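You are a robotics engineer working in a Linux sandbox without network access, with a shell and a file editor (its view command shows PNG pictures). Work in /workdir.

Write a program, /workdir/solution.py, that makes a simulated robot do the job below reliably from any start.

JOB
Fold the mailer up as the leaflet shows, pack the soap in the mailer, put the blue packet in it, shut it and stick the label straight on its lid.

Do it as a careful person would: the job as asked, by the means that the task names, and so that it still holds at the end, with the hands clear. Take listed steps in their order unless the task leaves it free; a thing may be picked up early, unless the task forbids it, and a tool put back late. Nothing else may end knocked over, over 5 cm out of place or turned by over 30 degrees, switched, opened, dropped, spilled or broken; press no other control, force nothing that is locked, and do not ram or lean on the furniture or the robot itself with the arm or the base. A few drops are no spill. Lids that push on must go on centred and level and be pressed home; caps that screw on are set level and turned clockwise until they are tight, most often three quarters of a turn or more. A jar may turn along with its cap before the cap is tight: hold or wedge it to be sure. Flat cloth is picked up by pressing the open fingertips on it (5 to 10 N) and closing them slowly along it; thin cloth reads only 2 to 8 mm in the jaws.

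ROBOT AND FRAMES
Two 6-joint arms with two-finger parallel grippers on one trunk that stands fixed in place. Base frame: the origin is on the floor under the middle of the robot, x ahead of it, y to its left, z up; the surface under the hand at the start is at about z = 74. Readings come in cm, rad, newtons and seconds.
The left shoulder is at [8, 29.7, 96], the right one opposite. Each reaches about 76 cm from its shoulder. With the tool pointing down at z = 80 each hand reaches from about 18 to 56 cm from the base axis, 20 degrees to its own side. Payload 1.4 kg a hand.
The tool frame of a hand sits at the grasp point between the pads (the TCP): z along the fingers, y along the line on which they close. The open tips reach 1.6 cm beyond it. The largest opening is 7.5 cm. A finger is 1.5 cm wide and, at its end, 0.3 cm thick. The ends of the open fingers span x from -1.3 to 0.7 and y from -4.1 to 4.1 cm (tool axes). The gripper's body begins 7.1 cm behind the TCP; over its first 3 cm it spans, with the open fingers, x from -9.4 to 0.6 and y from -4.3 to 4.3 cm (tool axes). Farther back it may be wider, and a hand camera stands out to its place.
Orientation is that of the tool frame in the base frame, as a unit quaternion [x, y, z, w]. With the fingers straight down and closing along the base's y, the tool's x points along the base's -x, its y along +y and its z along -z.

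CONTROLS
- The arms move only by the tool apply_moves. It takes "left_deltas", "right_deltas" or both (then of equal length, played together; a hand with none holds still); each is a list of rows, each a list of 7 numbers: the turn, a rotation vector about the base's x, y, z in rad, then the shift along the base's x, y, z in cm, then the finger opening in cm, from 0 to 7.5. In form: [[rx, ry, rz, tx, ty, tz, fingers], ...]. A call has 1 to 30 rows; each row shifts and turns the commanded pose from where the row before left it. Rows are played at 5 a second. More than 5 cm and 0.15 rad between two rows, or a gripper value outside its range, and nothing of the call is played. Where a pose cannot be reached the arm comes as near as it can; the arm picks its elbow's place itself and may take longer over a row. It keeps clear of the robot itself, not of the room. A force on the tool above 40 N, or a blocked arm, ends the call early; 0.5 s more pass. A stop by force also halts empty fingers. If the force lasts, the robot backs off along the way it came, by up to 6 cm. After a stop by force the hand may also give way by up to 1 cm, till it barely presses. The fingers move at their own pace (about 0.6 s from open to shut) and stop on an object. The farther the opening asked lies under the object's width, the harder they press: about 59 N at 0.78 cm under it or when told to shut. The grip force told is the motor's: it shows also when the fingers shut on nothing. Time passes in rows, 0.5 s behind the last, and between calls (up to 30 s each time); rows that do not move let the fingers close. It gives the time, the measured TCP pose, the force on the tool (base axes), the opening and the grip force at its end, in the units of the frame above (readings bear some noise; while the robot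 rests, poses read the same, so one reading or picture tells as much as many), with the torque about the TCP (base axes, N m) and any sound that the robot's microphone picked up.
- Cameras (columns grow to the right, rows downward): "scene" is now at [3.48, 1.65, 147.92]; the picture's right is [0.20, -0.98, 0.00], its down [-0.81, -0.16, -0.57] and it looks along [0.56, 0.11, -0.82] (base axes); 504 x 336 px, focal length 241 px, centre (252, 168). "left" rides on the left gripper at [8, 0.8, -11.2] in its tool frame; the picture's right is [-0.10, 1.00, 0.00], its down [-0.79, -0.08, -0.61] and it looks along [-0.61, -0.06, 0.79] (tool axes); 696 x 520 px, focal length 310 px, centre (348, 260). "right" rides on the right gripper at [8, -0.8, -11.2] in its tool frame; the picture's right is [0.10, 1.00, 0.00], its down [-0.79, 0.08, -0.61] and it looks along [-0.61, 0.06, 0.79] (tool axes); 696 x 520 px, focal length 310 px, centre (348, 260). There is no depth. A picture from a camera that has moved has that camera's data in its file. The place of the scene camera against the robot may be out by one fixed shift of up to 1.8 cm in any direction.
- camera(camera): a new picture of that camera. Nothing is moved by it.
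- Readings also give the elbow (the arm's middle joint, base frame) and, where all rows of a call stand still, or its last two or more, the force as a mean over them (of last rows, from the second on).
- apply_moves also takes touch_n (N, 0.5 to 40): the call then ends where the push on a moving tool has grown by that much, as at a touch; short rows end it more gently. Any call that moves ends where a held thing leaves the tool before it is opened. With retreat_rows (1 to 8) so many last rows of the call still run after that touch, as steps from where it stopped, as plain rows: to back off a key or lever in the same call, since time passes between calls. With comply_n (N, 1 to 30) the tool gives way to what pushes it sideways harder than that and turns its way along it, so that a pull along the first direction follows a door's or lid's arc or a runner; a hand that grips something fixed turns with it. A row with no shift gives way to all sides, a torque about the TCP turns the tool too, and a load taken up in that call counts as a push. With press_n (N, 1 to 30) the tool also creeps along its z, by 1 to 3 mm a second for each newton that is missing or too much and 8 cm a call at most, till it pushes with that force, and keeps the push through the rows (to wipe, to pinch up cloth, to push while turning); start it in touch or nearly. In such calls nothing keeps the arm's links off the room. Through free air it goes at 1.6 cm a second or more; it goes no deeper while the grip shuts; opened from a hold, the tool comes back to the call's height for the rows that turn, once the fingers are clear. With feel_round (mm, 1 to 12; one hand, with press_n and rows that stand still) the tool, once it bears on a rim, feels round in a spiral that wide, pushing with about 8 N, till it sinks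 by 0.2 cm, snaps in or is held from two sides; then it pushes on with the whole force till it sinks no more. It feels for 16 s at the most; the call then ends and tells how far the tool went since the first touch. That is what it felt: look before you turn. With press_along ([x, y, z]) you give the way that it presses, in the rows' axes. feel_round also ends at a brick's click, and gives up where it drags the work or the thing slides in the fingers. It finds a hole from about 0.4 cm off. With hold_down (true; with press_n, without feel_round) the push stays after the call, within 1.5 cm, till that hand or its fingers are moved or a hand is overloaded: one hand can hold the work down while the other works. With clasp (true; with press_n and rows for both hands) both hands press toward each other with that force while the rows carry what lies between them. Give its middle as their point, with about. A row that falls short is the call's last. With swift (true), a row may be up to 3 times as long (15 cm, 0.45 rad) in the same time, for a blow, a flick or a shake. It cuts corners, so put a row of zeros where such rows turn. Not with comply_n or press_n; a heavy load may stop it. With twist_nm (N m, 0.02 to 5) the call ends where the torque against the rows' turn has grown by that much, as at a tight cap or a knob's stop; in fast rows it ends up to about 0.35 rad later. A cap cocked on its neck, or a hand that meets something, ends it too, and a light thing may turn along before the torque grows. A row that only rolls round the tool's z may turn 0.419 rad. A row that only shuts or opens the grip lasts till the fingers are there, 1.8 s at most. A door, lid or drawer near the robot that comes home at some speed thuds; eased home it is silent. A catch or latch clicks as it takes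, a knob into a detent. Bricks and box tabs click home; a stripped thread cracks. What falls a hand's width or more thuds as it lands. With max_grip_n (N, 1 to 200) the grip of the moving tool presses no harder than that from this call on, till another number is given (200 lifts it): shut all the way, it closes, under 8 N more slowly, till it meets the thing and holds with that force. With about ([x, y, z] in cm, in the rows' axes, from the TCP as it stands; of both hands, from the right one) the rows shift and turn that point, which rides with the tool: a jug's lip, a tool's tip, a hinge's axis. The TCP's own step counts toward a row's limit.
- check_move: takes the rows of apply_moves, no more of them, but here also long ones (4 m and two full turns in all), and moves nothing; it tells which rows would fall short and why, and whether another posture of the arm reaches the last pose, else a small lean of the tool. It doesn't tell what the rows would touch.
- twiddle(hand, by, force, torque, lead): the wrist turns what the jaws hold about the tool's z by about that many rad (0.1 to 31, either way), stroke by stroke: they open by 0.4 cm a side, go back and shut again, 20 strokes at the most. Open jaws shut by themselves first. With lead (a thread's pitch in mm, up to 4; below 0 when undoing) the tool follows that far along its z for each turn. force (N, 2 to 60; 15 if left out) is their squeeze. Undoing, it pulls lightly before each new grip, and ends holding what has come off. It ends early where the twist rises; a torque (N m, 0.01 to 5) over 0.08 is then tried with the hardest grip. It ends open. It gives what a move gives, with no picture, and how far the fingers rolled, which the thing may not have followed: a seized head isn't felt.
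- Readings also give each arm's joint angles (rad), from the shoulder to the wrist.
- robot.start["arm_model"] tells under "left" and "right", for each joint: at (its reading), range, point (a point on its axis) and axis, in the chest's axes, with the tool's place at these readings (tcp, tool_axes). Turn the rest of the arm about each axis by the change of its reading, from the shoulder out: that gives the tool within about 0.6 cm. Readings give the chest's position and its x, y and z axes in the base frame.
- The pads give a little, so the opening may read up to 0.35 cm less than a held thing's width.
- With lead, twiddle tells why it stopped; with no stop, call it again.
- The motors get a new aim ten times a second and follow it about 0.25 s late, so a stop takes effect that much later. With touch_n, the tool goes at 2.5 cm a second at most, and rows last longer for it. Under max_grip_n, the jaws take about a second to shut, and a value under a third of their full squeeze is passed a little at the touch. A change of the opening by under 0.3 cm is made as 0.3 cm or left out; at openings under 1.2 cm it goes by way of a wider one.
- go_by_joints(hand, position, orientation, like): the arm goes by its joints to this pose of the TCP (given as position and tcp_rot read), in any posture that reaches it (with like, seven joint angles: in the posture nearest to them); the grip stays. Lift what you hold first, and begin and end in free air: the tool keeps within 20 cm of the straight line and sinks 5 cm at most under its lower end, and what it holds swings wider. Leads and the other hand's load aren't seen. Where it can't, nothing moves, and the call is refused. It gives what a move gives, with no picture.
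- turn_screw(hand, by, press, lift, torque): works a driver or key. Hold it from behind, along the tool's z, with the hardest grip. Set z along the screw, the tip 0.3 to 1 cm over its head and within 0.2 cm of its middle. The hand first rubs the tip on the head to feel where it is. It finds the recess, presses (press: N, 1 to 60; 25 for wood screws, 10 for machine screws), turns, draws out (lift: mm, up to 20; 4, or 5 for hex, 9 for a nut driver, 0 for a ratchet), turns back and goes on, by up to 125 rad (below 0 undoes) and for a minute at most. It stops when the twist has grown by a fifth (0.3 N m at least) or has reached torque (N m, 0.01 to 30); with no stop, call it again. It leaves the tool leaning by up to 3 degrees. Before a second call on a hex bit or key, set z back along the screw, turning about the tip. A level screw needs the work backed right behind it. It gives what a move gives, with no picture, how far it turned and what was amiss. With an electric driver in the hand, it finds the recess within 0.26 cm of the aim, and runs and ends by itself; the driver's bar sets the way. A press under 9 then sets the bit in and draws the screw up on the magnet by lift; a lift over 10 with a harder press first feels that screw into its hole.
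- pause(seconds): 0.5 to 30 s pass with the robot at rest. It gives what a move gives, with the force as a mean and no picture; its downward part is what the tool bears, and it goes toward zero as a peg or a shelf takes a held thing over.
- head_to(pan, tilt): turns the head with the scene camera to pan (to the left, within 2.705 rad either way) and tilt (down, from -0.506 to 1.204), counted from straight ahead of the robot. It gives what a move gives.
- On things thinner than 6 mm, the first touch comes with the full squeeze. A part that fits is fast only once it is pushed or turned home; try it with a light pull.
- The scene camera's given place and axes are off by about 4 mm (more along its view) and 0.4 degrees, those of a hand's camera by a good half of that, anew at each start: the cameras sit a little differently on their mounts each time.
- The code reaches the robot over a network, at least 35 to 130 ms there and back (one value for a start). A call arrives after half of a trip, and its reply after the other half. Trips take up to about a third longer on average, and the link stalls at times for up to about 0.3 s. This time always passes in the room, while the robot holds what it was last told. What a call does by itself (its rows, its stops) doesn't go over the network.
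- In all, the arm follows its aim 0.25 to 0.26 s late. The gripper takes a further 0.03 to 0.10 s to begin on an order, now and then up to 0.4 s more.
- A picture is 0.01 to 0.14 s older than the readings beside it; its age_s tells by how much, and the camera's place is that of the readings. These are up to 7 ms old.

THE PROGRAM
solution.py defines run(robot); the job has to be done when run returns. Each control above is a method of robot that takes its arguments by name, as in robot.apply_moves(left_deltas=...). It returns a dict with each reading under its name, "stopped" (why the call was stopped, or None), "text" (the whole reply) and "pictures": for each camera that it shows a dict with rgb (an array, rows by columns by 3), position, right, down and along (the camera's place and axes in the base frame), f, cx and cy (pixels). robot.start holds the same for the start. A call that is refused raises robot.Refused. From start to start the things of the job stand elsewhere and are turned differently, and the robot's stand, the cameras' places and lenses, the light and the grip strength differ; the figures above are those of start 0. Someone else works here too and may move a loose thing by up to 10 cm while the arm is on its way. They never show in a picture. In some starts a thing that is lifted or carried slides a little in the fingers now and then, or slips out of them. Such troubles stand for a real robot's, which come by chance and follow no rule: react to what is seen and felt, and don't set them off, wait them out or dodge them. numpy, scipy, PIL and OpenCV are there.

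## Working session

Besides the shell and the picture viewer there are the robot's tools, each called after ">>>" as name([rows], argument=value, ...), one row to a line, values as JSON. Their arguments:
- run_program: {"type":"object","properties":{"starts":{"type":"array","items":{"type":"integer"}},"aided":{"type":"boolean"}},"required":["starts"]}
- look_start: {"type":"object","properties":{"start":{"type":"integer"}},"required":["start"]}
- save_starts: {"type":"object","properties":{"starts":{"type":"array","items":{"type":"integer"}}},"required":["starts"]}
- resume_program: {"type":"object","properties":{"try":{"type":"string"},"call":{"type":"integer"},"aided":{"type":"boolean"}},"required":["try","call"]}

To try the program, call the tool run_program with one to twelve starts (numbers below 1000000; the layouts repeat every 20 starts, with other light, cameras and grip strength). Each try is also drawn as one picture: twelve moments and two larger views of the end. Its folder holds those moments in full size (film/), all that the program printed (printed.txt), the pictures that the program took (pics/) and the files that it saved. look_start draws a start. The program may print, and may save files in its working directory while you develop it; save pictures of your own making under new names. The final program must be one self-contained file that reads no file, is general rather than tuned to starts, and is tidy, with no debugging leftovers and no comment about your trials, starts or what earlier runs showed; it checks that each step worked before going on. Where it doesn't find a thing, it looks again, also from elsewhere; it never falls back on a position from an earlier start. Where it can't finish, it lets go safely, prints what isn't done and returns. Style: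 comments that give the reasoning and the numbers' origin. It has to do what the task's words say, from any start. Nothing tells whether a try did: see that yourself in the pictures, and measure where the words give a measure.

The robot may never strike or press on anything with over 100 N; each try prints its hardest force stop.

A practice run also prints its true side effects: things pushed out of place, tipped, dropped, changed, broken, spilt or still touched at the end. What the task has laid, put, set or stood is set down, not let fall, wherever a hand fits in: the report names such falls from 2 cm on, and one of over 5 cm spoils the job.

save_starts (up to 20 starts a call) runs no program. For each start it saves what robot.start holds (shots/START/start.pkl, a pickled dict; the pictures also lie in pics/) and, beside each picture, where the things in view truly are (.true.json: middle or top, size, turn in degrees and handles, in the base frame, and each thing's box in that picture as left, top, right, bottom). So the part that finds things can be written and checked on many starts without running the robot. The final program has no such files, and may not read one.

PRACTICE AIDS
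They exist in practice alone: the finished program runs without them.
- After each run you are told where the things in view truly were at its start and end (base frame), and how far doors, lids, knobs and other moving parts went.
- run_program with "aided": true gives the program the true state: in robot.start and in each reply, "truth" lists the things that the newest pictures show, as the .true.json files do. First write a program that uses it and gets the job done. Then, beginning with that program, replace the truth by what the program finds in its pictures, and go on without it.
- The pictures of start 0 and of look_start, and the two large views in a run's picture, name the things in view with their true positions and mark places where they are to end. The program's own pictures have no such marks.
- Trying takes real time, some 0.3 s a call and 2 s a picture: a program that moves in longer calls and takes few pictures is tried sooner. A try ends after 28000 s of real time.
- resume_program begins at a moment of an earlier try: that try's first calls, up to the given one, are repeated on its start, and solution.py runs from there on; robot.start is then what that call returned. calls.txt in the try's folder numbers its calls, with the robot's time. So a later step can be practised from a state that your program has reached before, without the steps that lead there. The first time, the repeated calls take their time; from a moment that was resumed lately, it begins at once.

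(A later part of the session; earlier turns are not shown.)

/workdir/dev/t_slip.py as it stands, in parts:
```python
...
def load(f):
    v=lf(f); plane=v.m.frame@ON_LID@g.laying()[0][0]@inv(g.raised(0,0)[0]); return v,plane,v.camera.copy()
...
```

>>> run_program(starts=[265,266,267,268,269,270,271,272,273,274,275,276])

```text
start 265: the program ran to its end; ended at 1064 s after 619 calls; force stops 0; side effects: none; picture: runs/106_start265/film.png
truly, at the start (base frame, cm): mailer middle [51.5, 0.7, 74.1], turned 112.0 degrees; soap middle [45.6, 39.4, 74.9], turned -132.0 degrees; mailer inside top [51.2, 0.5, 74.3], turned 112.0 degrees; blue packet middle [36.3, 23.8, 74.8], turned -73.0 degrees; label middle [49.3, -33.8, 81.5], turned -103.0 degrees; mailer tuck flap middle [30.5, -7.8, 74.1], turned to -0.0 degrees (shut 90.0, open 0.0); mailer lid middle [37.2, -5.1, 74.1], turned to -0.0 degrees (shut 90.0, open 0.0); mailer left lid wing middle [40.9, -14.5, 74.1], turned to 0.0 degrees (shut 90.0, open 0.0); mailer right lid wing middle [33.4, 4.2, 74.1], turned to 0.0 degrees (shut 90.0, open 0.0); mailer back wall middle [44.3, -2.2, 74.1], turned to -0.0 degrees (shut 90.0, open 0.0); mailer left back ear middle [48.6, -12.6, 74.1], turned to 0.0 degrees (shut 90.0, open 0.0); mailer right back ear middle [40.2, 8.2, 74.1], turned to 0.0 degrees (shut 90.0, open 0.0); mailer right inner wall middle [44.8, 17.3, 74.1], turned to 0.0 degrees (shut 90.0, open 0.0); mailer left outer wall middle [56.0, -10.4, 74.1], turned to -0.0 degrees (shut 90.0, open 0.0); mailer right wall top middle [45.9, 14.6, 74.1], turned to -0.0 degrees (shut 90.0, open 0.0); mailer left wall top middle [57.1, -13.2, 74.1], turned to -0.0 degrees (shut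 90.0, open 0.0)
truly, at the end (base frame, cm): label middle [41.1, 3.3, 79.4], turned -90.0 degrees; folded red t-shirt middle [46.9, 60.5, 77.1], turned -89.0 degrees; folded red t-shirt middle [47.2, 60.9, 75.0], turned -91.0 degrees; bottle cap middle [43.7, -75.5, 75.1], turned 90.0 degrees; label feeder middle [53.8, -34.8, 77.7], turned -103.0 degrees; mailer left wall top middle [40.7, 14.0, 79.5], turned to 81.1 degrees (shut 90.0, open 0.0)
truly, parts that move: mailer tuck flap turns from 90 (shut) to 0 (open) degrees: -0 at the start, -0.2 to 145.3 on the way, 88.2 at the end; mailer lid turns from 90 (shut) to 0 (open) degrees: -0 at the start, -3 to 91.5 on the way, 91.3 at the end; mailer left lid wing turns from 90 (shut) to 0 (open) degrees: 0 at the start, 0 to 141 on the way, 88.8 at the end; mailer right lid wing turns from 90 (shut) to 0 (open) degrees: 0 at the start, 0 to 147.2 on the way, 88.8 at the end; mailer back wall turns from 90 (shut) to 0 (open) degrees: -0 at the start, -0 to 120.8 on the way, 91.2 at the end; mailer left back ear turns from 90 (shut) to 0 (open) degrees: 0 at the start, -1.1 to 137.2 on the way, 89.5 at the end; mailer right back ear turns from 90 (shut) to 0 (open) degrees: 0 at the start, -7.9 to 135.4 on the way, 89.5 at the end; mailer right inner wall turns from 90 (shut) to 0 (open) degrees: 0 at the start, 0 to 110.4 on the way, 97.3 at the end
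The label lies 0.3 cm from its place, turned by 0.5 degrees.
The mailer is folded, packed, shut and labelled.

start 266: the program ran to its end; ended at 1086 s after 639 calls; force stops 0; side effects: none; picture: runs/106_start266/film.png
truly, at the start (base frame, cm): mailer middle [41.2, -10.7, 74.1], turned 129.0 degrees; soap middle [40.1, 23.2, 74.9], turned -146.0 degrees; mailer inside top [40.9, -11.0, 74.3], turned 129.0 degrees; blue packet middle [48.3, 36.2, 74.8], turned -116.0 degrees; label middle [56.8, -36.5, 81.5], turned -129.0 degrees; mailer back wall middle [35.1, -15.7, 74.1], turned to -0.0 degrees (shut 90.0, open 0.0); mailer lid middle [29.2, -20.5, 74.1], turned to -0.0 degrees (shut 90.0, open 0.0); mailer left back ear middle [42.3, -24.3, 74.1], turned to 0.0 degrees (shut 90.0, open 0.0); mailer left lid wing middle [35.6, -28.4, 74.1], turned to 0.0 degrees (shut 90.0, open 0.0); mailer right back ear middle [28.2, -6.9, 74.1], turned to 0.0 degrees (shut 90.0, open 0.0); mailer right lid wing middle [22.8, -12.7, 74.1], turned to 0.0 degrees (shut 90.0, open 0.0); mailer left outer wall middle [48.8, -20.0, 74.1], turned to -0.0 degrees (shut 90.0, open 0.0); mailer tuck flap middle [23.6, -25.1, 74.1], turned to -0.0 degrees (shut 90.0, open 0.0); mailer left wall top middle [50.7, -22.3, 74.1], turned to -0.0 degrees (shut 90.0, open 0.0); mailer right outer wall middle [33.6, -1.4, 74.1], turned to -0.0 degrees (shut 90.0, open 0.0); mailer front wall middle [47.2, -5.8, 74.1], turned to 0.0 degrees (shut 90.0, open 0.0)
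truly, at the end (base frame, cm): label middle [39.3, 3.4, 79.4], turned -91.0 degrees; folded red t-shirt middle [41.9, 55.5, 77.1], turned -89.0 degrees; folded red t-shirt middle [42.2, 55.9, 75.0], turned -91.0 degrees; bottle cap middle [38.7, -80.5, 75.1], turned 90.0 degrees; mailer left wall top middle [39.4, 14.2, 79.5], turned to 80.0 degrees (shut 90.0, open 0.0); label feeder middle [60.3, -39.3, 77.7], turned -128.0 degrees
truly, parts that move: mailer back wall turns from 90 (shut) to 0 (open) degrees: -0 at the start, -0 to 121.1 on the way, 91.2 at the end; mailer lid turns from 90 (shut) to 0 (open) degrees: -0 at the start, -3.5 to 91.5 on the way, 91.4 at the end; mailer left back ear turns from 90 (shut) to 0 (open) degrees: 0 at the start, -1.1 to 137.1 on the way, 89.5 at the end; mailer left lid wing turns from 90 (shut) to 0 (open) degrees: 0 at the start, -0.1 to 142.5 on the way, 88.8 at the end; mailer right back ear turns from 90 (shut) to 0 (open) degrees: 0 at the start, -7.6 to 138.7 on the way, 89.5 at the end; mailer right lid wing turns from 90 (shut) to 0 (open) degrees: 0 at the start, 0 to 143 on the way, 88.8 at the end; mailer left outer wall turns from 90 (shut) to 0 (open) degrees: -0 at the start, -0 to 90.5 on the way, 89.6 at the end; mailer tuck flap turns from 90 (shut) to 0 (open) degrees: -0 at the start, -0.3 to 141.3 on the way, 88.1 at the end
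Trouble in packing the blue packet: the packet slipped out of the fingers.
The label lies 0.3 cm from its place, turned by 0.5 degrees.
The mailer is folded, packed, shut and labelled.

start 267: the program ran to its end; ended at 968 s after 552 calls; force stops 0; side effects: none; picture: runs/106_start267/film.png
truly, at the start (base frame, cm): mailer middle [39.9, -0.3, 74.2], turned -70.0 degrees; soap middle [32.6, 39.2, 74.9], turned -1.0 degrees; mailer inside top [40.3, -0.2, 74.3], turned -70.0 degrees; blue packet middle [68.9, 31.7, 74.8], turned -19.0 degrees; label middle [52.2, -21.8, 81.5], turned -82.0 degrees; mailer left inner wall middle [33.9, 16.5, 74.2], turned to 0.0 degrees (shut 90.0, open 0.0); mailer left wall top middle [34.9, 13.8, 74.2], turned to -0.0 degrees (shut 90.0, open 0.0); mailer left outer wall middle [35.9, 11.0, 74.2], turned to 0.0 degrees (shut 90.0, open 0.0); mailer left back ear middle [43.4, 12.8, 74.2], turned to 0.0 degrees (shut 90.0, open 0.0); mailer left front ear middle [28.9, 7.7, 74.2], turned to 0.0 degrees (shut 90.0, open 0.0); mailer left lid wing middle [51.1, 14.4, 74.2], turned to 0.0 degrees (shut 90.0, open 0.0); mailer back wall middle [47.3, 2.3, 74.1], turned to 0.0 degrees (shut 90.0, open 0.0); mailer front wall middle [32.6, -2.9, 74.2], turned to 0.0 degrees (shut 90.0, open 0.0); mailer right front ear middle [36.5, -13.5, 74.2], turned to -0.0 degrees (shut 90.0, open 0.0); mailer right inner wall middle [45.9, -17.2, 74.2], turned to -0.0 degrees (shut 90.0, open 0.0); bottle cap middle [43.7, -70.5, 75.1], turned 90.0 degrees
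truly, at the end (base frame, cm): label middle [40.9, 3.8, 79.4], turned -90.0 degrees; folded red t-shirt middle [46.9, 65.5, 77.1], turned -89.0 degrees; folded red t-shirt middle [47.2, 65.9, 75.0], turned -91.0 degrees; bottle cap middle [43.7, -70.5, 75.1], turned 90.0 degrees; refill bottle middle [52.7, -76.5, 80.9], turned 4.0 degrees; mailer left wall top middle [40.9, 14.7, 79.5], turned to 79.9 degrees (shut 90.0, open 0.0); mailer left outer wall middle [40.9, 15.0, 76.8], turned to 89.6 degrees (shut 90.0, open 0.0)
truly, parts that move: mailer left inner wall turns from 90 (shut) to 0 (open) degrees: 0 at the start, 0 to 111.2 on the way, 99.2 at the end; mailer left wall top turns from 90 (shut) to 0 (open) degrees: -0 at the start, -0 to 99.3 on the way, 79.9 at the end; mailer left outer wall turns from 90 (shut) to 0 (open) degrees: 0 at the start, 0 to 90.5 on the way, 89.6 at the end; mailer left back ear turns from 90 (shut) to 0 (open) degrees: 0 at the start, -1.2 to 138.5 on the way, 89.5 at the end; mailer left front ear turns from 90 (shut) to 0 (open) degrees: 0 at the start, -12.1 to 144.1 on the way, 89.4 at the end; mailer left lid wing turns from 90 (shut) to 0 (open) degrees: 0 at the start, 0 to 140.9 on the way, 88.8 at the end; mailer back wall turns from 90 (shut) to 0 (open) degrees: 0 at the start, 0 to 140.1 on the way, 91.2 at the end; mailer front wall turns from 90 (shut) to 0 (open) degrees: 0 at the start, 0 to 142.2 on the way, 89.3 at the end
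The label lies 0.2 cm from its place, turned by 0.0 degrees.
The mailer is folded, packed, shut and labelled.

start 268: the program ran to its end; ended at 1090 s after 632 calls; force stops 0; side effects: none; picture: runs/106_start268/film.png
truly, at the start (base frame, cm): mailer middle [33.2, -1.6, 74.1], turned 135.0 degrees; soap middle [35.6, 38.7, 74.9], turned -123.0 degrees; mailer inside top [32.9, -1.9, 74.3], turned 135.0 degrees; blue packet middle [47.4, 26.3, 74.8], turned -37.0 degrees; label middle [39.8, -30.1, 81.5], turned -97.0 degrees; mailer back wall middle [27.6, -7.1, 74.1], turned to -0.0 degrees (shut 90.0, open 0.0); mailer left back ear middle [35.6, -15.0, 74.1], turned to 0.0 degrees (shut 90.0, open 0.0); mailer right front ear middle [30.8, 11.8, 74.1], turned to -0.0 degrees (shut 90.0, open 0.0); mailer left outer wall middle [41.6, -10.2, 74.1], turned to -0.0 degrees (shut 90.0, open 0.0); mailer lid middle [22.2, -12.5, 74.1], turned to -0.0 degrees (shut 90.0, open 0.0); mailer left lid wing middle [29.3, -19.7, 74.1], turned to 0.0 degrees (shut 90.0, open 0.0); mailer left wall top middle [43.7, -12.3, 74.1], turned to -0.0 degrees (shut 90.0, open 0.0); mailer left inner wall middle [45.8, -14.3, 74.1], turned to -0.0 degrees (shut 90.0, open 0.0); mailer front wall middle [38.7, 3.9, 74.1], turned to 0.0 degrees (shut 90.0, open 0.0); mailer left front ear middle [46.5, -4.2, 74.1], turned to -0.0 degrees (shut 90.0, open 0.0); mailer right back ear middle [19.9, 1.0, 74.1], turned to 0.0 degrees (shut 90.0, open 0.0)
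truly, at the end (base frame, cm): label middle [41.3, 3.5, 79.4], turned -91.0 degrees; folded red t-shirt middle [36.9, 60.5, 77.1], turned -89.0 degrees; folded red t-shirt middle [37.2, 61.0, 75.0], turned -91.0 degrees; bottle cap middle [33.7, -75.5, 75.1], turned 90.0 degrees; label feeder middle [44.3, -30.7, 77.7], turned -97.0 degrees; refill bottle middle [42.7, -81.5, 80.9], turned 4.0 degrees; refill bottle middle [51.2, -81.5, 80.9], turned 51.0 degrees; mailer left wall top middle [40.7, 14.6, 79.5], turned to 82.0 degrees (shut 90.0, open 0.0)
truly, parts that move: mailer back wall turns from 90 (shut) to 0 (open) degrees: -0 at the start, -0 to 139.7 on the way, 91.2 at the end; mailer left back ear turns from 90 (shut) to 0 (open) degrees: 0 at the start, -1.1 to 137.7 on the way, 89.5 at the end; mailer right front ear turns from 90 (shut) to 0 (open) degrees: -0 at the start, -11 to 136 on the way, 89.4 at the end; mailer left outer wall turns from 90 (shut) to 0 (open) degrees: -0 at the start, -0 to 90.5 on the way, 89.5 at the end; mailer lid turns from 90 (shut) to 0 (open) degrees: -0 at the start, -4.1 to 91.4 on the way, 91.4 at the end; mailer left lid wing turns from 90 (shut) to 0 (open) degrees: 0 at the start, 0 to 140.5 on the way, 88.8 at the end; mailer left wall top turns from 90 (shut) to 0 (open) degrees: -0 at the start, -0 to 99.5 on the way, 82 at the end; mailer left inner wall turns from 90 (shut) to 0 (open) degrees: -0 at the start, -0 to 109.8 on the way, 97.2 at the end
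Trouble in making room: the packet slipped out of the fingers.
The label lies 0.5 cm from its place, turned by 0.5 degrees.
The mailer is folded, packed, shut and labelled.

start 269: the program ran to its end; ended at 1043 s after 609 calls; force stops 0; side effects: none; picture: runs/106_start269/film.png
truly, at the start (base frame, cm): mailer middle [33.5, -1.5, 74.1], turned -135.0 degrees; soap middle [43.5, 25.7, 74.9], turned -119.0 degrees; mailer inside top [33.8, -1.8, 74.3], turned -135.0 degrees; blue packet middle [27.2, 27.4, 74.8], turned -166.0 degrees; label middle [45.2, -34.3, 81.5], turned -74.0 degrees; mailer right back ear middle [31.0, -14.8, 74.1], turned to 0.0 degrees (shut 90.0, open 0.0); mailer right outer wall middle [25.0, -9.9, 74.1], turned to -0.0 degrees (shut 90.0, open 0.0); mailer right wall top middle [22.9, -12.0, 74.1], turned to -0.0 degrees (shut 90.0, open 0.0); mailer right lid wing middle [37.3, -19.6, 74.1], turned to 0.0 degrees (shut 90.0, open 0.0); mailer right inner wall middle [20.8, -14.1, 74.1], turned to 0.0 degrees (shut 90.0, open 0.0); mailer back wall middle [39.0, -7.0, 74.1], turned to -0.0 degrees (shut 90.0, open 0.0); mailer lid middle [44.4, -12.4, 74.1], turned to -0.0 degrees (shut 90.0, open 0.0); mailer right front ear middle [20.2, -4.0, 74.1], turned to -0.0 degrees (shut 90.0, open 0.0); mailer left front ear middle [36.1, 11.9, 74.1], turned to -0.0 degrees (shut 90.0, open 0.0); mailer front wall middle [28.1, 4.0, 74.1], turned to 0.0 degrees (shut 90.0, open 0.0); mailer tuck flap middle [49.5, -17.6, 74.1], turned to -0.0 degrees (shut 90.0, open 0.0)
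truly, at the end (base frame, cm): label middle [41.0, 4.0, 79.4], turned -89.0 degrees; folded red t-shirt middle [36.9, 60.5, 77.1], turned -89.0 degrees; folded red t-shirt middle [37.2, 60.9, 75.0], turned -91.0 degrees; bottle cap middle [33.7, -75.5, 75.1], turned 90.0 degrees; label feeder middle [49.6, -33.0, 77.7], turned -74.0 degrees; refill bottle middle [42.7, -81.5, 80.9], turned 4.0 degrees; mailer left wall top middle [40.7, 14.9, 79.5], turned to 80.8 degrees (shut 90.0, open 0.0); refill bottle middle [51.2, -81.5, 80.9], turned 51.0 degrees; mailer left outer wall middle [40.7, 15.2, 76.8], turned to 89.5 degrees (shut 90.0, open 0.0)
truly, parts that move: mailer right back ear turns from 90 (shut) to 0 (open) degrees: 0 at the start, -8 to 140 on the way, 89.5 at the end; mailer right outer wall turns from 90 (shut) to 0 (open) degrees: -0 at the start, -0 to 90.5 on the way, 89.5 at the end; mailer right wall top turns from 90 (shut) to 0 (open) degrees: -0 at the start, -0.4 to 98.9 on the way, 81.1 at the end; mailer right lid wing turns from 90 (shut) to 0 (open) degrees: 0 at the start, 0 to 142.6 on the way, 88.8 at the end; mailer right inner wall turns from 90 (shut) to 0 (open) degrees: 0 at the start, 0 to 110.3 on the way, 98.1 at the end; mailer back wall turns from 90 (shut) to 0 (open) degrees: -0 at the start, -0 to 121.4 on the way, 91.2 at the end; mailer lid turns from 90 (shut) to 0 (open) degrees: -0 at the start, -2.8 to 91.5 on the way, 91.4 at the end; mailer right front ear turns from 90 (shut) to 0 (open) degrees: -0 at the start, -11.7 to 139.6 on the way, 89.4 at the end
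The label lies 0.1 cm from its place, turned by 1.0 degrees.
The mailer is folded, packed, shut and labelled.

start 270: the program ran to its end; ended at 1070 s after 619 calls; force stops 0; side effects: none; picture: runs/106_start270/film.png
truly, at the start (base frame, cm): mailer middle [27.3, -8.6, 74.1], turned -91.0 degrees; soap middle [46.9, 10.6, 74.9], turned 84.0 degrees; mailer inside top [27.7, -8.6, 74.3], turned -91.0 degrees; blue packet middle [37.5, 18.0, 74.8], turned -68.0 degrees; label middle [44.8, -46.1, 81.5], turned -84.0 degrees; mailer left outer wall middle [27.5, 3.4, 74.1], turned to -0.0 degrees (shut 90.0, open 0.0); mailer left wall top middle [27.6, 6.4, 74.1], turned to -0.0 degrees (shut 90.0, open 0.0); mailer right back ear middle [34.7, -19.9, 74.1], turned to 0.0 degrees (shut 90.0, open 0.0); mailer right wall top middle [26.9, -23.5, 74.1], turned to 0.0 degrees (shut 90.0, open 0.0); mailer right outer wall middle [27.0, -20.5, 74.1], turned to -0.0 degrees (shut 90.0, open 0.0); mailer left front ear middle [19.9, 2.8, 74.1], turned to -0.0 degrees (shut 90.0, open 0.0); mailer right inner wall middle [26.9, -26.4, 74.1], turned to 0.0 degrees (shut 90.0, open 0.0); mailer left inner wall middle [27.7, 9.3, 74.1], turned to 0.0 degrees (shut 90.0, open 0.0); mailer left back ear middle [35.2, 2.5, 74.1], turned to 0.0 degrees (shut 90.0, open 0.0); mailer right lid wing middle [42.6, -19.0, 74.1], turned to 0.0 degrees (shut 90.0, open 0.0); mailer front wall middle [19.5, -8.4, 74.1], turned to -0.0 degrees (shut 90.0, open 0.0)
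truly, at the end (base frame, cm): label middle [39.3, 4.4, 79.4], turned -89.0 degrees; folded red t-shirt middle [41.9, 50.5, 77.1], turned -89.0 degrees; folded red t-shirt middle [42.2, 50.9, 75.0], turned -91.0 degrees; label feeder middle [49.3, -45.6, 77.7], turned -84.0 degrees; mailer left wall top middle [38.8, 15.0, 79.5], turned to 82.2 degrees (shut 90.0, open 0.0); mailer left outer wall middle [38.8, 15.4, 76.8], turned to 89.5 degrees (shut 90.0, open 0.0)
truly, parts that move: mailer left outer wall turns from 90 (shut) to 0 (open) degrees: -0 at the start, -0 to 90.5 on the way, 89.5 at the end; mailer left wall top turns from 90 (shut) to 0 (open) degrees: -0 at the start, -0.1 to 99.2 on the way, 82.2 at the end; mailer right back ear turns from 90 (shut) to 0 (open) degrees: 0 at the start, -7.9 to 141 on the way, 89.5 at the end; mailer right wall top turns from 90 (shut) to 0 (open) degrees: 0 at the start, -0.3 to 97.2 on the way, 80.3 at the end; mailer right outer wall turns from 90 (shut) to 0 (open) degrees: -0 at the start, -0 to 90.5 on the way, 89.5 at the end; mailer left front ear turns from 90 (shut) to 0 (open) degrees: -0 at the start, -12 to 145.4 on the way, 89.4 at the end; mailer right inner wall turns from 90 (shut) to 0 (open) degrees: 0 at the start, 0 to 109.7 on the way, 98.8 at the end; mailer left inner wall turns from 90 (shut) to 0 (open) degrees: 0 at the start, -0.1 to 109.8 on the way, 97 at the end
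The label lies 0.2 cm from its place, turned by 0.0 degrees.
The mailer is folded, packed, shut and labelled.

start 271: the program ran to its end; ended at 1004 s after 606 calls; force stops 0; side effects: none; picture: runs/106_start271/film.png
truly, at the start (base frame, cm): mailer middle [41.8, -10.1, 74.1], turned -33.0 degrees; soap middle [51.7, 29.8, 74.9], turned 121.0 degrees; mailer inside top [42.0, -9.8, 74.3], turned -33.0 degrees; blue packet middle [29.4, 7.4, 74.8], turned 67.0 degrees; label middle [36.6, -40.2, 81.5], turned -60.0 degrees; mailer front wall middle [37.5, -16.6, 74.1], turned to 0.0 degrees (shut 90.0, open 0.0); mailer left back ear middle [36.6, 2.5, 74.1], turned to 0.0 degrees (shut 90.0, open 0.0); mailer left lid wing middle [41.8, 8.4, 74.1], turned to 0.0 degrees (shut 90.0, open 0.0); mailer left front ear middle [28.2, -10.3, 74.1], turned to -0.0 degrees (shut 90.0, open 0.0); mailer left inner wall middle [26.8, -0.3, 74.1], turned to -0.0 degrees (shut 90.0, open 0.0); mailer left wall top middle [29.2, -1.9, 74.1], turned to -0.0 degrees (shut 90.0, open 0.0); mailer right front ear middle [46.9, -22.7, 74.1], turned to -0.0 degrees (shut 90.0, open 0.0); mailer left outer wall middle [31.7, -3.5, 74.1], turned to -0.0 degrees (shut 90.0, open 0.0); label feeder middle [40.6, -37.9, 77.7], turned -60.0 degrees; mailer right outer wall middle [51.8, -16.7, 74.1], turned to -0.0 degrees (shut 90.0, open 0.0); mailer back wall middle [46.1, -3.6, 74.1], turned to -0.0 degrees (shut 90.0, open 0.0)
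truly, at the end (base frame, cm): label middle [41.4, -3.7, 79.4], turned -87.0 degrees; folded red t-shirt middle [41.9, 55.5, 77.1], turned -89.0 degrees; folded red t-shirt middle [42.2, 55.9, 75.0], turned -91.0 degrees; label feeder middle [40.6, -37.9, 77.7], turned -60.0 degrees
truly, parts that move: mailer front wall turns from 90 (shut) to 0 (open) degrees: 0 at the start, 0 to 141.9 on the way, 89.3 at the end; mailer left back ear turns from 90 (shut) to 0 (open) degrees: 0 at the start, -1.1 to 136.8 on the way, 89.5 at the end; mailer left lid wing turns from 90 (shut) to 0 (open) degrees: 0 at the start, 0 to 144.6 on the way, 88.8 at the end; mailer left front ear turns from 90 (shut) to 0 (open) degrees: -0 at the start, -11.4 to 146.4 on the way, 89.4 at the end; mailer left inner wall turns from 90 (shut) to 0 (open) degrees: -0 at the start, -0 to 110.2 on the way, 99.3 at the end; mailer left wall top turns from 90 (shut) to 0 (open) degrees: -0 at the start, -0.1 to 99.4 on the way, 79.8 at the end; mailer right front ear turns from 90 (shut) to 0 (open) degrees: -0 at the start, -11.4 to 144.6 on the way, 89.4 at the end; mailer left outer wall turns from 90 (shut) to 0 (open) degrees: -0 at the start, -0 to 90.5 on the way, 89.6 at the end
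The label lies 0.5 cm from its place, turned by 0.5 degrees.
The mailer is folded, packed, shut and labelled.

start 272: the program ran to its end; ended at 1034 s after 622 calls; force stops 0; side effects: none; picture: runs/106_start272/film.png
truly, at the start (base frame, cm): mailer middle [48.4, -17.4, 74.1], turned -16.0 degrees; soap middle [32.8, 33.6, 74.9], turned -144.0 degrees; mailer inside top [48.5, -17.0, 74.3], turned -16.0 degrees; blue packet middle [30.4, 2.0, 74.8], turned -117.0 degrees; label middle [53.7, -37.1, 81.5], turned -79.0 degrees; mailer left front ear middle [35.5, -21.6, 74.1], turned to -0.0 degrees (shut 90.0, open 0.0); mailer left outer wall middle [36.9, -14.0, 74.1], turned to -0.0 degrees (shut 90.0, open 0.0); mailer left wall top middle [34.0, -13.2, 74.1], turned to -0.0 degrees (shut 90.0, open 0.0); mailer front wall middle [46.2, -24.8, 74.1], turned to 0.0 degrees (shut 90.0, open 0.0); mailer left inner wall middle [31.2, -12.4, 74.1], turned to -0.0 degrees (shut 90.0, open 0.0); mailer left lid wing middle [43.0, 0.3, 74.1], turned to 0.0 degrees (shut 90.0, open 0.0); mailer left back ear middle [39.8, -6.9, 74.1], turned to 0.0 degrees (shut 90.0, open 0.0); mailer back wall middle [50.6, -9.9, 74.1], turned to -0.0 degrees (shut 90.0, open 0.0); mailer right front ear middle [57.1, -27.9, 74.1], turned to -0.0 degrees (shut 90.0, open 0.0); mailer tuck flap middle [54.8, 4.4, 74.1], turned to -0.0 degrees (shut 90.0, open 0.0); label feeder middle [58.2, -36.2, 77.7], turned -79.0 degrees
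truly, at the end (base frame, cm): label middle [39.6, 4.7, 79.4], turned -91.0 degrees; folded red t-shirt middle [46.9, 55.5, 77.1], turned -89.0 degrees; folded red t-shirt middle [47.2, 55.9, 75.0], turned -91.0 degrees; bottle cap middle [43.7, -80.5, 75.1], turned 90.0 degrees; label feeder middle [58.2, -36.2, 77.7], turned -79.0 degrees; mailer left wall top middle [40.2, 15.5, 79.5], turned to 80.5 degrees (shut 90.0, open 0.0); mailer left outer wall middle [40.2, 15.8, 76.8], turned to 89.5 degrees (shut 90.0, open 0.0)
truly, parts that move: mailer left front ear turns from 90 (shut) to 0 (open) degrees: -0 at the start, -14.4 to 140.5 on the way, 89.4 at the end; mailer left outer wall turns from 90 (shut) to 0 (open) degrees: -0 at the start, -0 to 90.5 on the way, 89.5 at the end; mailer left wall top turns from 90 (shut) to 0 (open) degrees: -0 at the start, -0 to 98.5 on the way, 80.5 at the end; mailer front wall turns from 90 (shut) to 0 (open) degrees: 0 at the start, 0 to 143.3 on the way, 89.3 at the end; mailer left inner wall turns from 90 (shut) to 0 (open) degrees: -0 at the start, -0 to 109.9 on the way, 98.6 at the end; mailer left lid wing turns from 90 (shut) to 0 (open) degrees: 0 at the start, 0 to 140 on the way, 88.8 at the end; mailer left back ear turns from 90 (shut) to 0 (open) degrees: 0 at the start, -1.1 to 136.1 on the way, 89.5 at the end; mailer back wall turns from 90 (shut) to 0 (open) degrees: -0 at the start, -0 to 119.8 on the way, 91.2 at the end
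The label lies 0.6 cm from its place, turned by 0.5 degrees.
The mailer is folded, packed, shut and labelled.

start 273: the program ran to its end; ended at 898 s after 544 calls; force stops 0; side effects: none; picture: runs/106_start273/film.png
truly, at the start (base frame, cm): mailer middle [37.9, 12.6, 74.1], turned -71.0 degrees; soap middle [28.6, 44.7, 74.9], turned -161.0 degrees; mailer inside top [38.2, 12.8, 74.3], turned -71.0 degrees; blue packet middle [45.7, 39.8, 74.8], turned -179.0 degrees; label middle [32.6, -28.8, 81.5], turned -79.0 degrees; mailer left inner wall middle [31.9, 29.5, 74.1], turned to -0.0 degrees (shut 90.0, open 0.0); mailer left wall top middle [32.9, 26.8, 74.1], turned to -0.0 degrees (shut 90.0, open 0.0); mailer right front ear middle [34.3, -0.5, 74.1], turned to -0.0 degrees (shut 90.0, open 0.0); mailer left outer wall middle [33.9, 23.9, 74.1], turned to -0.0 degrees (shut 90.0, open 0.0); mailer front wall middle [30.5, 10.1, 74.1], turned to 0.0 degrees (shut 90.0, open 0.0); mailer left back ear middle [41.4, 25.7, 74.1], turned to 0.0 degrees (shut 90.0, open 0.0); mailer left front ear middle [26.9, 20.7, 74.1], turned to -0.0 degrees (shut 90.0, open 0.0); mailer right outer wall middle [41.8, 1.3, 74.1], turned to -0.0 degrees (shut 90.0, open 0.0); mailer right wall top middle [42.8, -1.5, 74.1], turned to -0.0 degrees (shut 90.0, open 0.0); mailer right inner wall middle [43.8, -4.3, 74.1], turned to 0.0 degrees (shut 90.0, open 0.0); mailer left lid wing middle [49.2, 27.3, 74.1], turned to 0.0 degrees (shut 90.0, open 0.0)
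truly, at the end (base frame, cm): label middle [39.7, 4.5, 79.4], turned -91.0 degrees; bottle cap middle [38.7, -65.5, 75.1], turned 90.0 degrees; folded red t-shirt middle [41.9, 70.5, 77.1], turned -89.0 degrees; label feeder middle [37.1, -27.9, 77.7], turned -79.0 degrees; folded red t-shirt middle [42.2, 70.9, 75.0], turned -91.0 degrees; refill bottle middle [47.7, -71.5, 80.9], turned 4.0 degrees; refill bottle middle [47.7, -80.0, 80.9], turned -90.0 degrees; refill bottle middle [56.2, -71.5, 80.9], turned 51.0 degrees; mailer left wall top middle [39.9, 15.5, 79.5], turned to 80.2 degrees (shut 90.0, open 0.0)
truly, parts that move: mailer left inner wall turns from 90 (shut) to 0 (open) degrees: -0 at the start, -0 to 110.1 on the way, 98.9 at the end; mailer left wall top turns from 90 (shut) to 0 (open) degrees: -0 at the start, -0 to 98.9 on the way, 80.2 at the end; mailer right front ear turns from 90 (shut) to 0 (open) degrees: -0 at the start, -12.8 to 140.4 on the way, 89.4 at the end; mailer left outer wall turns from 90 (shut) to 0 (open) degrees: -0 at the start, -0 to 90.5 on the way, 89.6 at the end; mailer front wall turns from 90 (shut) to 0 (open) degrees: 0 at the start, 0 to 142.5 on the way, 89.3 at the end; mailer left back ear turns from 90 (shut) to 0 (open) degrees: 0 at the start, -8.4 to 138.7 on the way, 89.5 at the end; mailer left front ear turns from 90 (shut) to 0 (open) degrees: -0 at the start, -12.8 to 146.4 on the way, 89.4 at the end; mailer right outer wall turns from 90 (shut) to 0 (open) degrees: -0 at the start, -0.3 to 90.5 on the way, 89.5 at the end
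The label lies 0.5 cm from its place, turned by 1.5 degrees.
The mailer is folded, packed, shut and labelled.

start 274: the program ran to its end; ended at 971 s after 583 calls; force stops 0; side effects: none; picture: runs/106_start274/film.png
truly, at the start (base frame, cm): mailer middle [38.5, 2.7, 74.1], turned -78.0 degrees; soap middle [32.8, 30.0, 74.9], turned 158.0 degrees; mailer inside top [38.9, 2.8, 74.3], turned -78.0 degrees; blue packet middle [51.0, 23.3, 74.8], turned 52.0 degrees; label middle [46.1, -30.4, 81.5], turned -126.0 degrees; mailer right front ear middle [33.3, -9.8, 74.1], turned to 0.0 degrees (shut 90.0, open 0.0); mailer right outer wall middle [40.9, -9.1, 74.2], turned to 0.0 degrees (shut 90.0, open 0.0); mailer right wall top middle [41.5, -12.0, 74.2], turned to -0.0 degrees (shut 90.0, open 0.0); mailer right inner wall middle [42.1, -14.8, 74.2], turned to -0.0 degrees (shut 90.0, open 0.0); mailer front wall middle [30.9, 1.1, 74.1], turned to 0.0 degrees (shut 90.0, open 0.0); mailer left front ear middle [28.8, 12.1, 74.1], turned to -0.0 degrees (shut 90.0, open 0.0); mailer left inner wall middle [34.9, 20.2, 74.1], turned to -0.0 degrees (shut 90.0, open 0.0); mailer left wall top middle [35.5, 17.4, 74.1], turned to -0.0 degrees (shut 90.0, open 0.0); mailer left outer wall middle [36.1, 14.4, 74.1], turned to -0.0 degrees (shut 90.0, open 0.0); mailer right back ear middle [48.3, -6.8, 74.2], turned to 0.0 degrees (shut 90.0, open 0.0); mailer back wall middle [46.2, 4.3, 74.2], turned to 0.0 degrees (shut 90.0, open 0.0)
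truly, at the end (base frame, cm): label middle [41.1, 4.0, 79.4], turned -90.0 degrees; folded red t-shirt middle [41.9, 60.5, 77.1], turned -89.0 degrees; folded red t-shirt middle [42.2, 61.0, 75.0], turned -91.0 degrees; bottle cap middle [38.7, -75.5, 75.1], turned 90.0 degrees; label feeder middle [49.8, -33.0, 77.7], turned -126.0 degrees; refill bottle middle [47.7, -81.5, 80.9], turned 4.0 degrees; mailer left wall top middle [40.7, 14.7, 79.5], turned to 80.6 degrees (shut 90.0, open 0.0)
truly, parts that move: mailer right front ear turns from 90 (shut) to 0 (open) degrees: 0 at the start, -12.3 to 141.2 on the way, 89.4 at the end; mailer right outer wall turns from 90 (shut) to 0 (open) degrees: 0 at the start, 0 to 90.5 on the way, 89.5 at the end; mailer right wall top turns from 90 (shut) to 0 (open) degrees: -0 at the start, -0.3 to 98.8 on the way, 80.8 at the end; mailer right inner wall turns from 90 (shut) to 0 (open) degrees: -0 at the start, -0 to 108.7 on the way, 98.3 at the end; mailer front wall turns from 90 (shut) to 0 (open) degrees: 0 at the start, 0 to 142.3 on the way, 89.2 at the end; mailer left front ear turns from 90 (shut) to 0 (open) degrees: -0 at the start, -12.3 to 142 on the way, 89.4 at the end; mailer left inner wall turns from 90 (shut) to 0 (open) degrees: -0 at the start, -0 to 110.2 on the way, 98.5 at the end; mailer left wall top turns from 90 (shut) to 0 (open) degrees: -0 at the start, -0 to 99.4 on the way, 80.6 at the end
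The label lies 0.3 cm from its place, turned by 1.0 degrees.
The mailer is folded, packed, shut and labelled.

start 275: the program ran to its end; ended at 999 s after 598 calls; force stops 0; side effects: none; picture: runs/106_start275/film.png
truly, at the start (base frame, cm): mailer middle [32.3, -1.2, 74.1], turned -81.0 degrees; soap middle [47.5, 18.3, 74.9], turned -152.0 degrees; mailer inside top [32.7, -1.1, 74.3], turned -81.0 degrees; blue packet middle [36.8, 23.0, 74.8], turned 12.0 degrees; label middle [42.2, -24.4, 81.5], turned -113.0 degrees; mailer right outer wall middle [34.3, -13.0, 74.1], turned to -0.0 degrees (shut 90.0, open 0.0); mailer right front ear middle [26.6, -13.5, 74.1], turned to -0.0 degrees (shut 90.0, open 0.0); mailer right wall top middle [34.7, -15.9, 74.1], turned to -0.0 degrees (shut 90.0, open 0.0); mailer right inner wall middle [35.2, -18.8, 74.1], turned to 0.0 degrees (shut 90.0, open 0.0); mailer right back ear middle [41.7, -11.0, 74.1], turned to 0.0 degrees (shut 90.0, open 0.0); mailer front wall middle [24.6, -2.4, 74.1], turned to 0.0 degrees (shut 90.0, open 0.0); mailer back wall middle [40.0, 0.1, 74.1], turned to -0.0 degrees (shut 90.0, open 0.0); mailer left inner wall middle [29.3, 16.5, 74.1], turned to -0.0 degrees (shut 90.0, open 0.0); mailer left wall top middle [29.8, 13.6, 74.1], turned to -0.0 degrees (shut 90.0, open 0.0); mailer left outer wall middle [30.3, 10.7, 74.1], turned to -0.0 degrees (shut 90.0, open 0.0); mailer left back ear middle [38.0, 11.2, 74.1], turned to 0.0 degrees (shut 90.0, open 0.0)
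truly, at the end (base frame, cm): label middle [40.5, 4.1, 79.4], turned -89.0 degrees; folded red t-shirt middle [36.9, 60.5, 77.1], turned -89.0 degrees; folded red t-shirt middle [37.2, 61.0, 75.0], turned -91.0 degrees; bottle cap middle [33.7, -75.5, 75.1], turned 90.0 degrees; refill bottle middle [42.7, -81.5, 80.9], turned 4.0 degrees; label feeder middle [46.4, -26.2, 77.7], turned -113.0 degrees; mailer left wall top middle [40.3, 15.0, 79.5], turned to 81.0 degrees (shut 90.0, open 0.0); refill bottle middle [51.2, -81.5, 80.9], turned 51.0 degrees; mailer left outer wall middle [40.3, 15.4, 76.8], turned to 89.5 degrees (shut 90.0, open 0.0)
truly, parts that move: mailer right outer wall turns from 90 (shut) to 0 (open) degrees: -0 at the start, -0 to 90.5 on the way, 89.5 at the end; mailer right front ear turns from 90 (shut) to 0 (open) degrees: -0 at the start, -10.4 to 145.3 on the way, 89.4 at the end; mailer right wall top turns from 90 (shut) to 0 (open) degrees: -0 at the start, -0.3 to 97.9 on the way, 81.7 at the end; mailer right inner wall turns from 90 (shut) to 0 (open) degrees: 0 at the start, 0 to 107.8 on the way, 97.5 at the end; mailer right back ear turns from 90 (shut) to 0 (open) degrees: 0 at the start, -7.4 to 135 on the way, 89.5 at the end; mailer front wall turns from 90 (shut) to 0 (open) degrees: 0 at the start, 0 to 141.4 on the way, 89.3 at the end; mailer back wall turns from 90 (shut) to 0 (open) degrees: -0 at the start, -0 to 139.7 on the way, 91.2 at the end; mailer left inner wall turns from 90 (shut) to 0 (open) degrees: -0 at the start, -0 to 110 on the way, 98.2 at the end
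The label lies 0.1 cm from its place, turned by 0.5 degrees.
The mailer is folded, packed, shut and labelled.

start 276: the program ran to its end; ended at 1039 s after 605 calls; force stops 0; side effects: none; picture: runs/106_start276/film.png
truly, at the start (base frame, cm): mailer middle [40.5, -1.2, 74.1], turned 103.0 degrees; soap middle [33.6, 25.2, 74.9], turned 144.0 degrees; mailer inside top [40.1, -1.3, 74.3], turned 103.0 degrees; blue packet middle [44.3, 38.5, 74.8], turned 23.0 degrees; label middle [31.6, -42.2, 81.5], turned -96.0 degrees; mailer right inner wall middle [36.5, 16.2, 74.1], turned to 0.0 degrees (shut 90.0, open 0.0); mailer right wall top middle [37.1, 13.4, 74.1], turned to -0.0 degrees (shut 90.0, open 0.0); mailer right outer wall middle [37.8, 10.5, 74.1], turned to -0.0 degrees (shut 90.0, open 0.0); mailer right back ear middle [30.5, 8.0, 74.1], turned to 0.0 degrees (shut 90.0, open 0.0); mailer right front ear middle [45.4, 11.5, 74.1], turned to -0.0 degrees (shut 90.0, open 0.0); mailer left back ear middle [35.5, -13.9, 74.1], turned to 0.0 degrees (shut 90.0, open 0.0); mailer left lid wing middle [27.6, -14.5, 74.1], turned to 0.0 degrees (shut 90.0, open 0.0); mailer back wall middle [32.9, -3.0, 74.1], turned to -0.0 degrees (shut 90.0, open 0.0); mailer lid middle [25.4, -4.7, 74.1], turned to -0.0 degrees (shut 90.0, open 0.0); mailer right lid wing middle [23.1, 5.2, 74.1], turned to 0.0 degrees (shut 90.0, open 0.0); mailer left outer wall middle [43.2, -12.9, 74.1], turned to -0.0 degrees (shut 90.0, open 0.0)
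truly, at the end (base frame, cm): label middle [41.0, 3.9, 79.4], turned -91.0 degrees; label feeder middle [36.1, -42.7, 77.7], turned -96.0 degrees; folded red t-shirt middle [41.9, 55.5, 77.1], turned -89.0 degrees; folded red t-shirt middle [42.2, 55.9, 75.0], turned -91.0 degrees; bottle cap middle [38.7, -80.5, 75.1], turned 90.0 degrees; mailer left wall top middle [40.8, 14.8, 79.5], turned to 80.6 degrees (shut 90.0, open 0.0)
truly, parts that move: mailer right inner wall turns from 90 (shut) to 0 (open) degrees: 0 at the start, -0.1 to 105 on the way, 96.4 at the end; mailer right wall top turns from 90 (shut) to 0 (open) degrees: -0 at the start, -0.3 to 99.1 on the way, 82.8 at the end; mailer right outer wall turns from 90 (shut) to 0 (open) degrees: -0 at the start, -0 to 90.5 on the way, 89.5 at the end; mailer right back ear turns from 90 (shut) to 0 (open) degrees: 0 at the start, -8.4 to 139.1 on the way, 89.5 at the end; mailer right front ear turns from 90 (shut) to 0 (open) degrees: -0 at the start, -11.8 to 140.8 on the way, 89.4 at the end; mailer left back ear turns from 90 (shut) to 0 (open) degrees: 0 at the start, -8.4 to 136.7 on the way, 89.5 at the end; mailer left lid wing turns from 90 (shut) to 0 (open) degrees: 0 at the start, 0 to 144.2 on the way, 88.8 at the end; mailer back wall turns from 90 (shut) to 0 (open) degrees: -0 at the start, -0 to 138.1 on the way, 91.2 at the end
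The label lies 0.2 cm from its place, turned by 1.0 degrees.
The mailer is folded, packed, shut and labelled.
```

```bash
cd /workdir; python3 - <<'EOF'
import cv2,numpy as np,glob,json
rows=[]
for s in range(265,277):
    d=f'runs/106_start{s}/pics/'
    L=sorted(glob.glob(d+'*_left.png'))
    # the left hand's side views: before shutting (open), and after pressing the label
    pos=[np.array(json.load(open(f[:-4]+'.json'))['position']) for f in L]
    last=pos[-1]; same=[f for f,p in zip(L,pos) if np.linalg.norm(p-last)<1.5]
    ims=[]
    for f in (same[0],same[-1]):
        im=cv2.imread(f)[::-1,::-1][270:520,215:485]; im=cv2.resize(im,(250,232)); cv2.putText(im,f'{s} {f[-12:-9]}',(2,14),0,.5,(0,255,255),1); ims.append(im)
    rows.append(np.hstack(ims))
cv2.imwrite('v/a.png',np.vstack([np.hstack(rows[k:k+3]) for k in range(0,12,3)]))
EOF
md5sum solution.py; grep -h "" runs/106_start266/printed.txt | head
```

```text
053e435ec2e185600ac5cfed2952f283  solution.py
Trouble in packing the blue packet: the packet slipped out of the fingers.
The label lies 0.3 cm from its place, turned by 0.5 degrees.
The mailer is folded, packed, shut and labelled.
```

View /workdir/v/a.png

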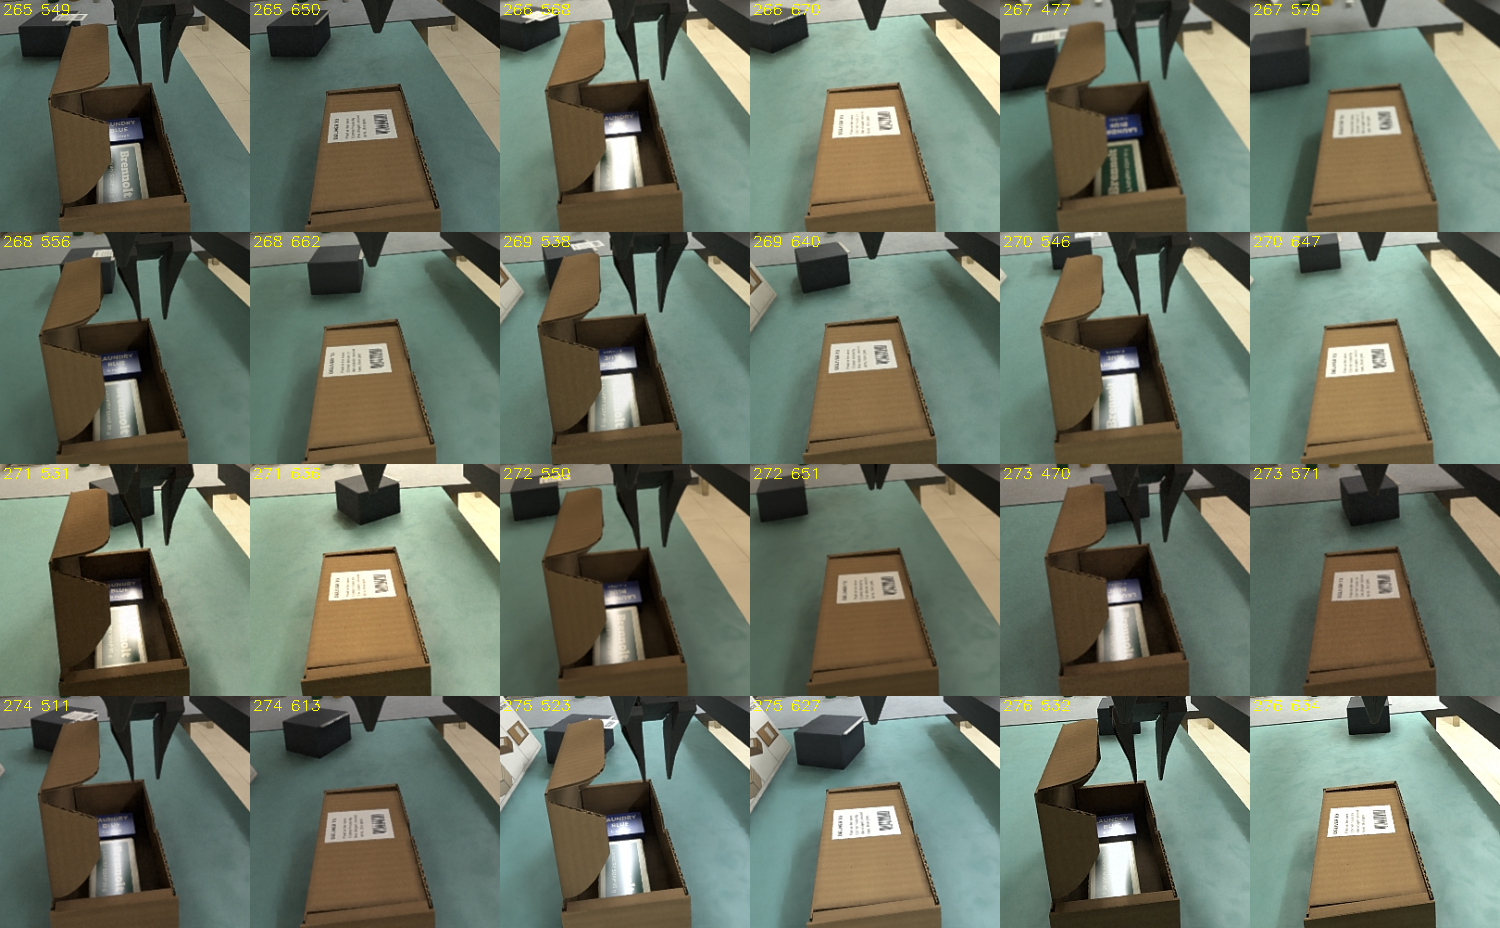

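```bash
cd /workdir; sed -n 1,45p solution.py; echo ...; grep -n -i "trial\|\bstart [0-9]\|earlier run\|debug\|truth\|aided\|practice\|todo\|\bopen(\|np.load\|imread\|imwrite" solution.py; python3 - <<'EOF'
import ast,re
s=open('/workdir/solution.py').read(); t=ast.parse(s)
names=[n.name for n in ast.walk(t) if isinstance(n,(ast.FunctionDef,ast.ClassDef))]+[x.id for n in t.body if isinstance(n,ast.Assign) for y in n.targets for x in ast.walk(y) if isinstance(x,ast.Name)]+[(a.asname or a.name) for n in t.body if isinstance(n,(ast.Import,ast.ImportFrom)) for a in n.names]
print('unused:',[n for n in names if len(re.findall(r'\b'+n+r'\b',s))<2])
EOF
```

```text
"""Fold a mailer from its flat blank, pack the soap and the blue packet in it, shut it and label it.

The order is the leaflet's: front and back wall, ears, double side walls, the lid's wings and tuck
flap, lid, label. The flat blank first serves as a target to calibrate arms and cameras. From then
on a model of its panels is fitted to pictures before and after each step, so the hands work on the
mailer as it truly lies, and a step that has not worked is noticed and done again (see STEPS).
"""
import re
from functools import cached_property
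from itertools import product

import cv2
import numpy as np
from scipy.ndimage import map_coordinates
from scipy.optimize import least_squares
from scipy.sparse.csgraph import dijkstra
from scipy.spatial.distance import cdist
from scipy.spatial.transform import Rotation

TABLE = 74.0            # height of the table top; the calibration absorbs what it is off by
UP = np.array([0.0, 0.0, 1.0])


class Failed(Exception):
    """A step of the job could not be done."""


# --------------------------------------------------------------------------- geometry
# Poses are 4 x 4 matrices, lengths are in cm and angles in degrees (joints: rad).

def shift(x=0.0, y=0.0, z=0.0):
    T = np.eye(4)
    T[:3, 3] = x, y, z
    return T


def turn(axis, degrees):
    """A turn about coordinate axis 0, 1 or 2."""
    c, s = np.cos(np.radians(degrees)), np.sin(np.radians(degrees))
    i, j = (axis + 1) % 3, (axis + 2) % 3
    T = np.eye(4)
    T[i, i], T[i, j], T[j, i], T[j, j] = c, -s, s, c
    return T


...
123:    """Kinematics of one arm, and the difference between its readings and the truth.
unused: ['run', '__getitem__']
```

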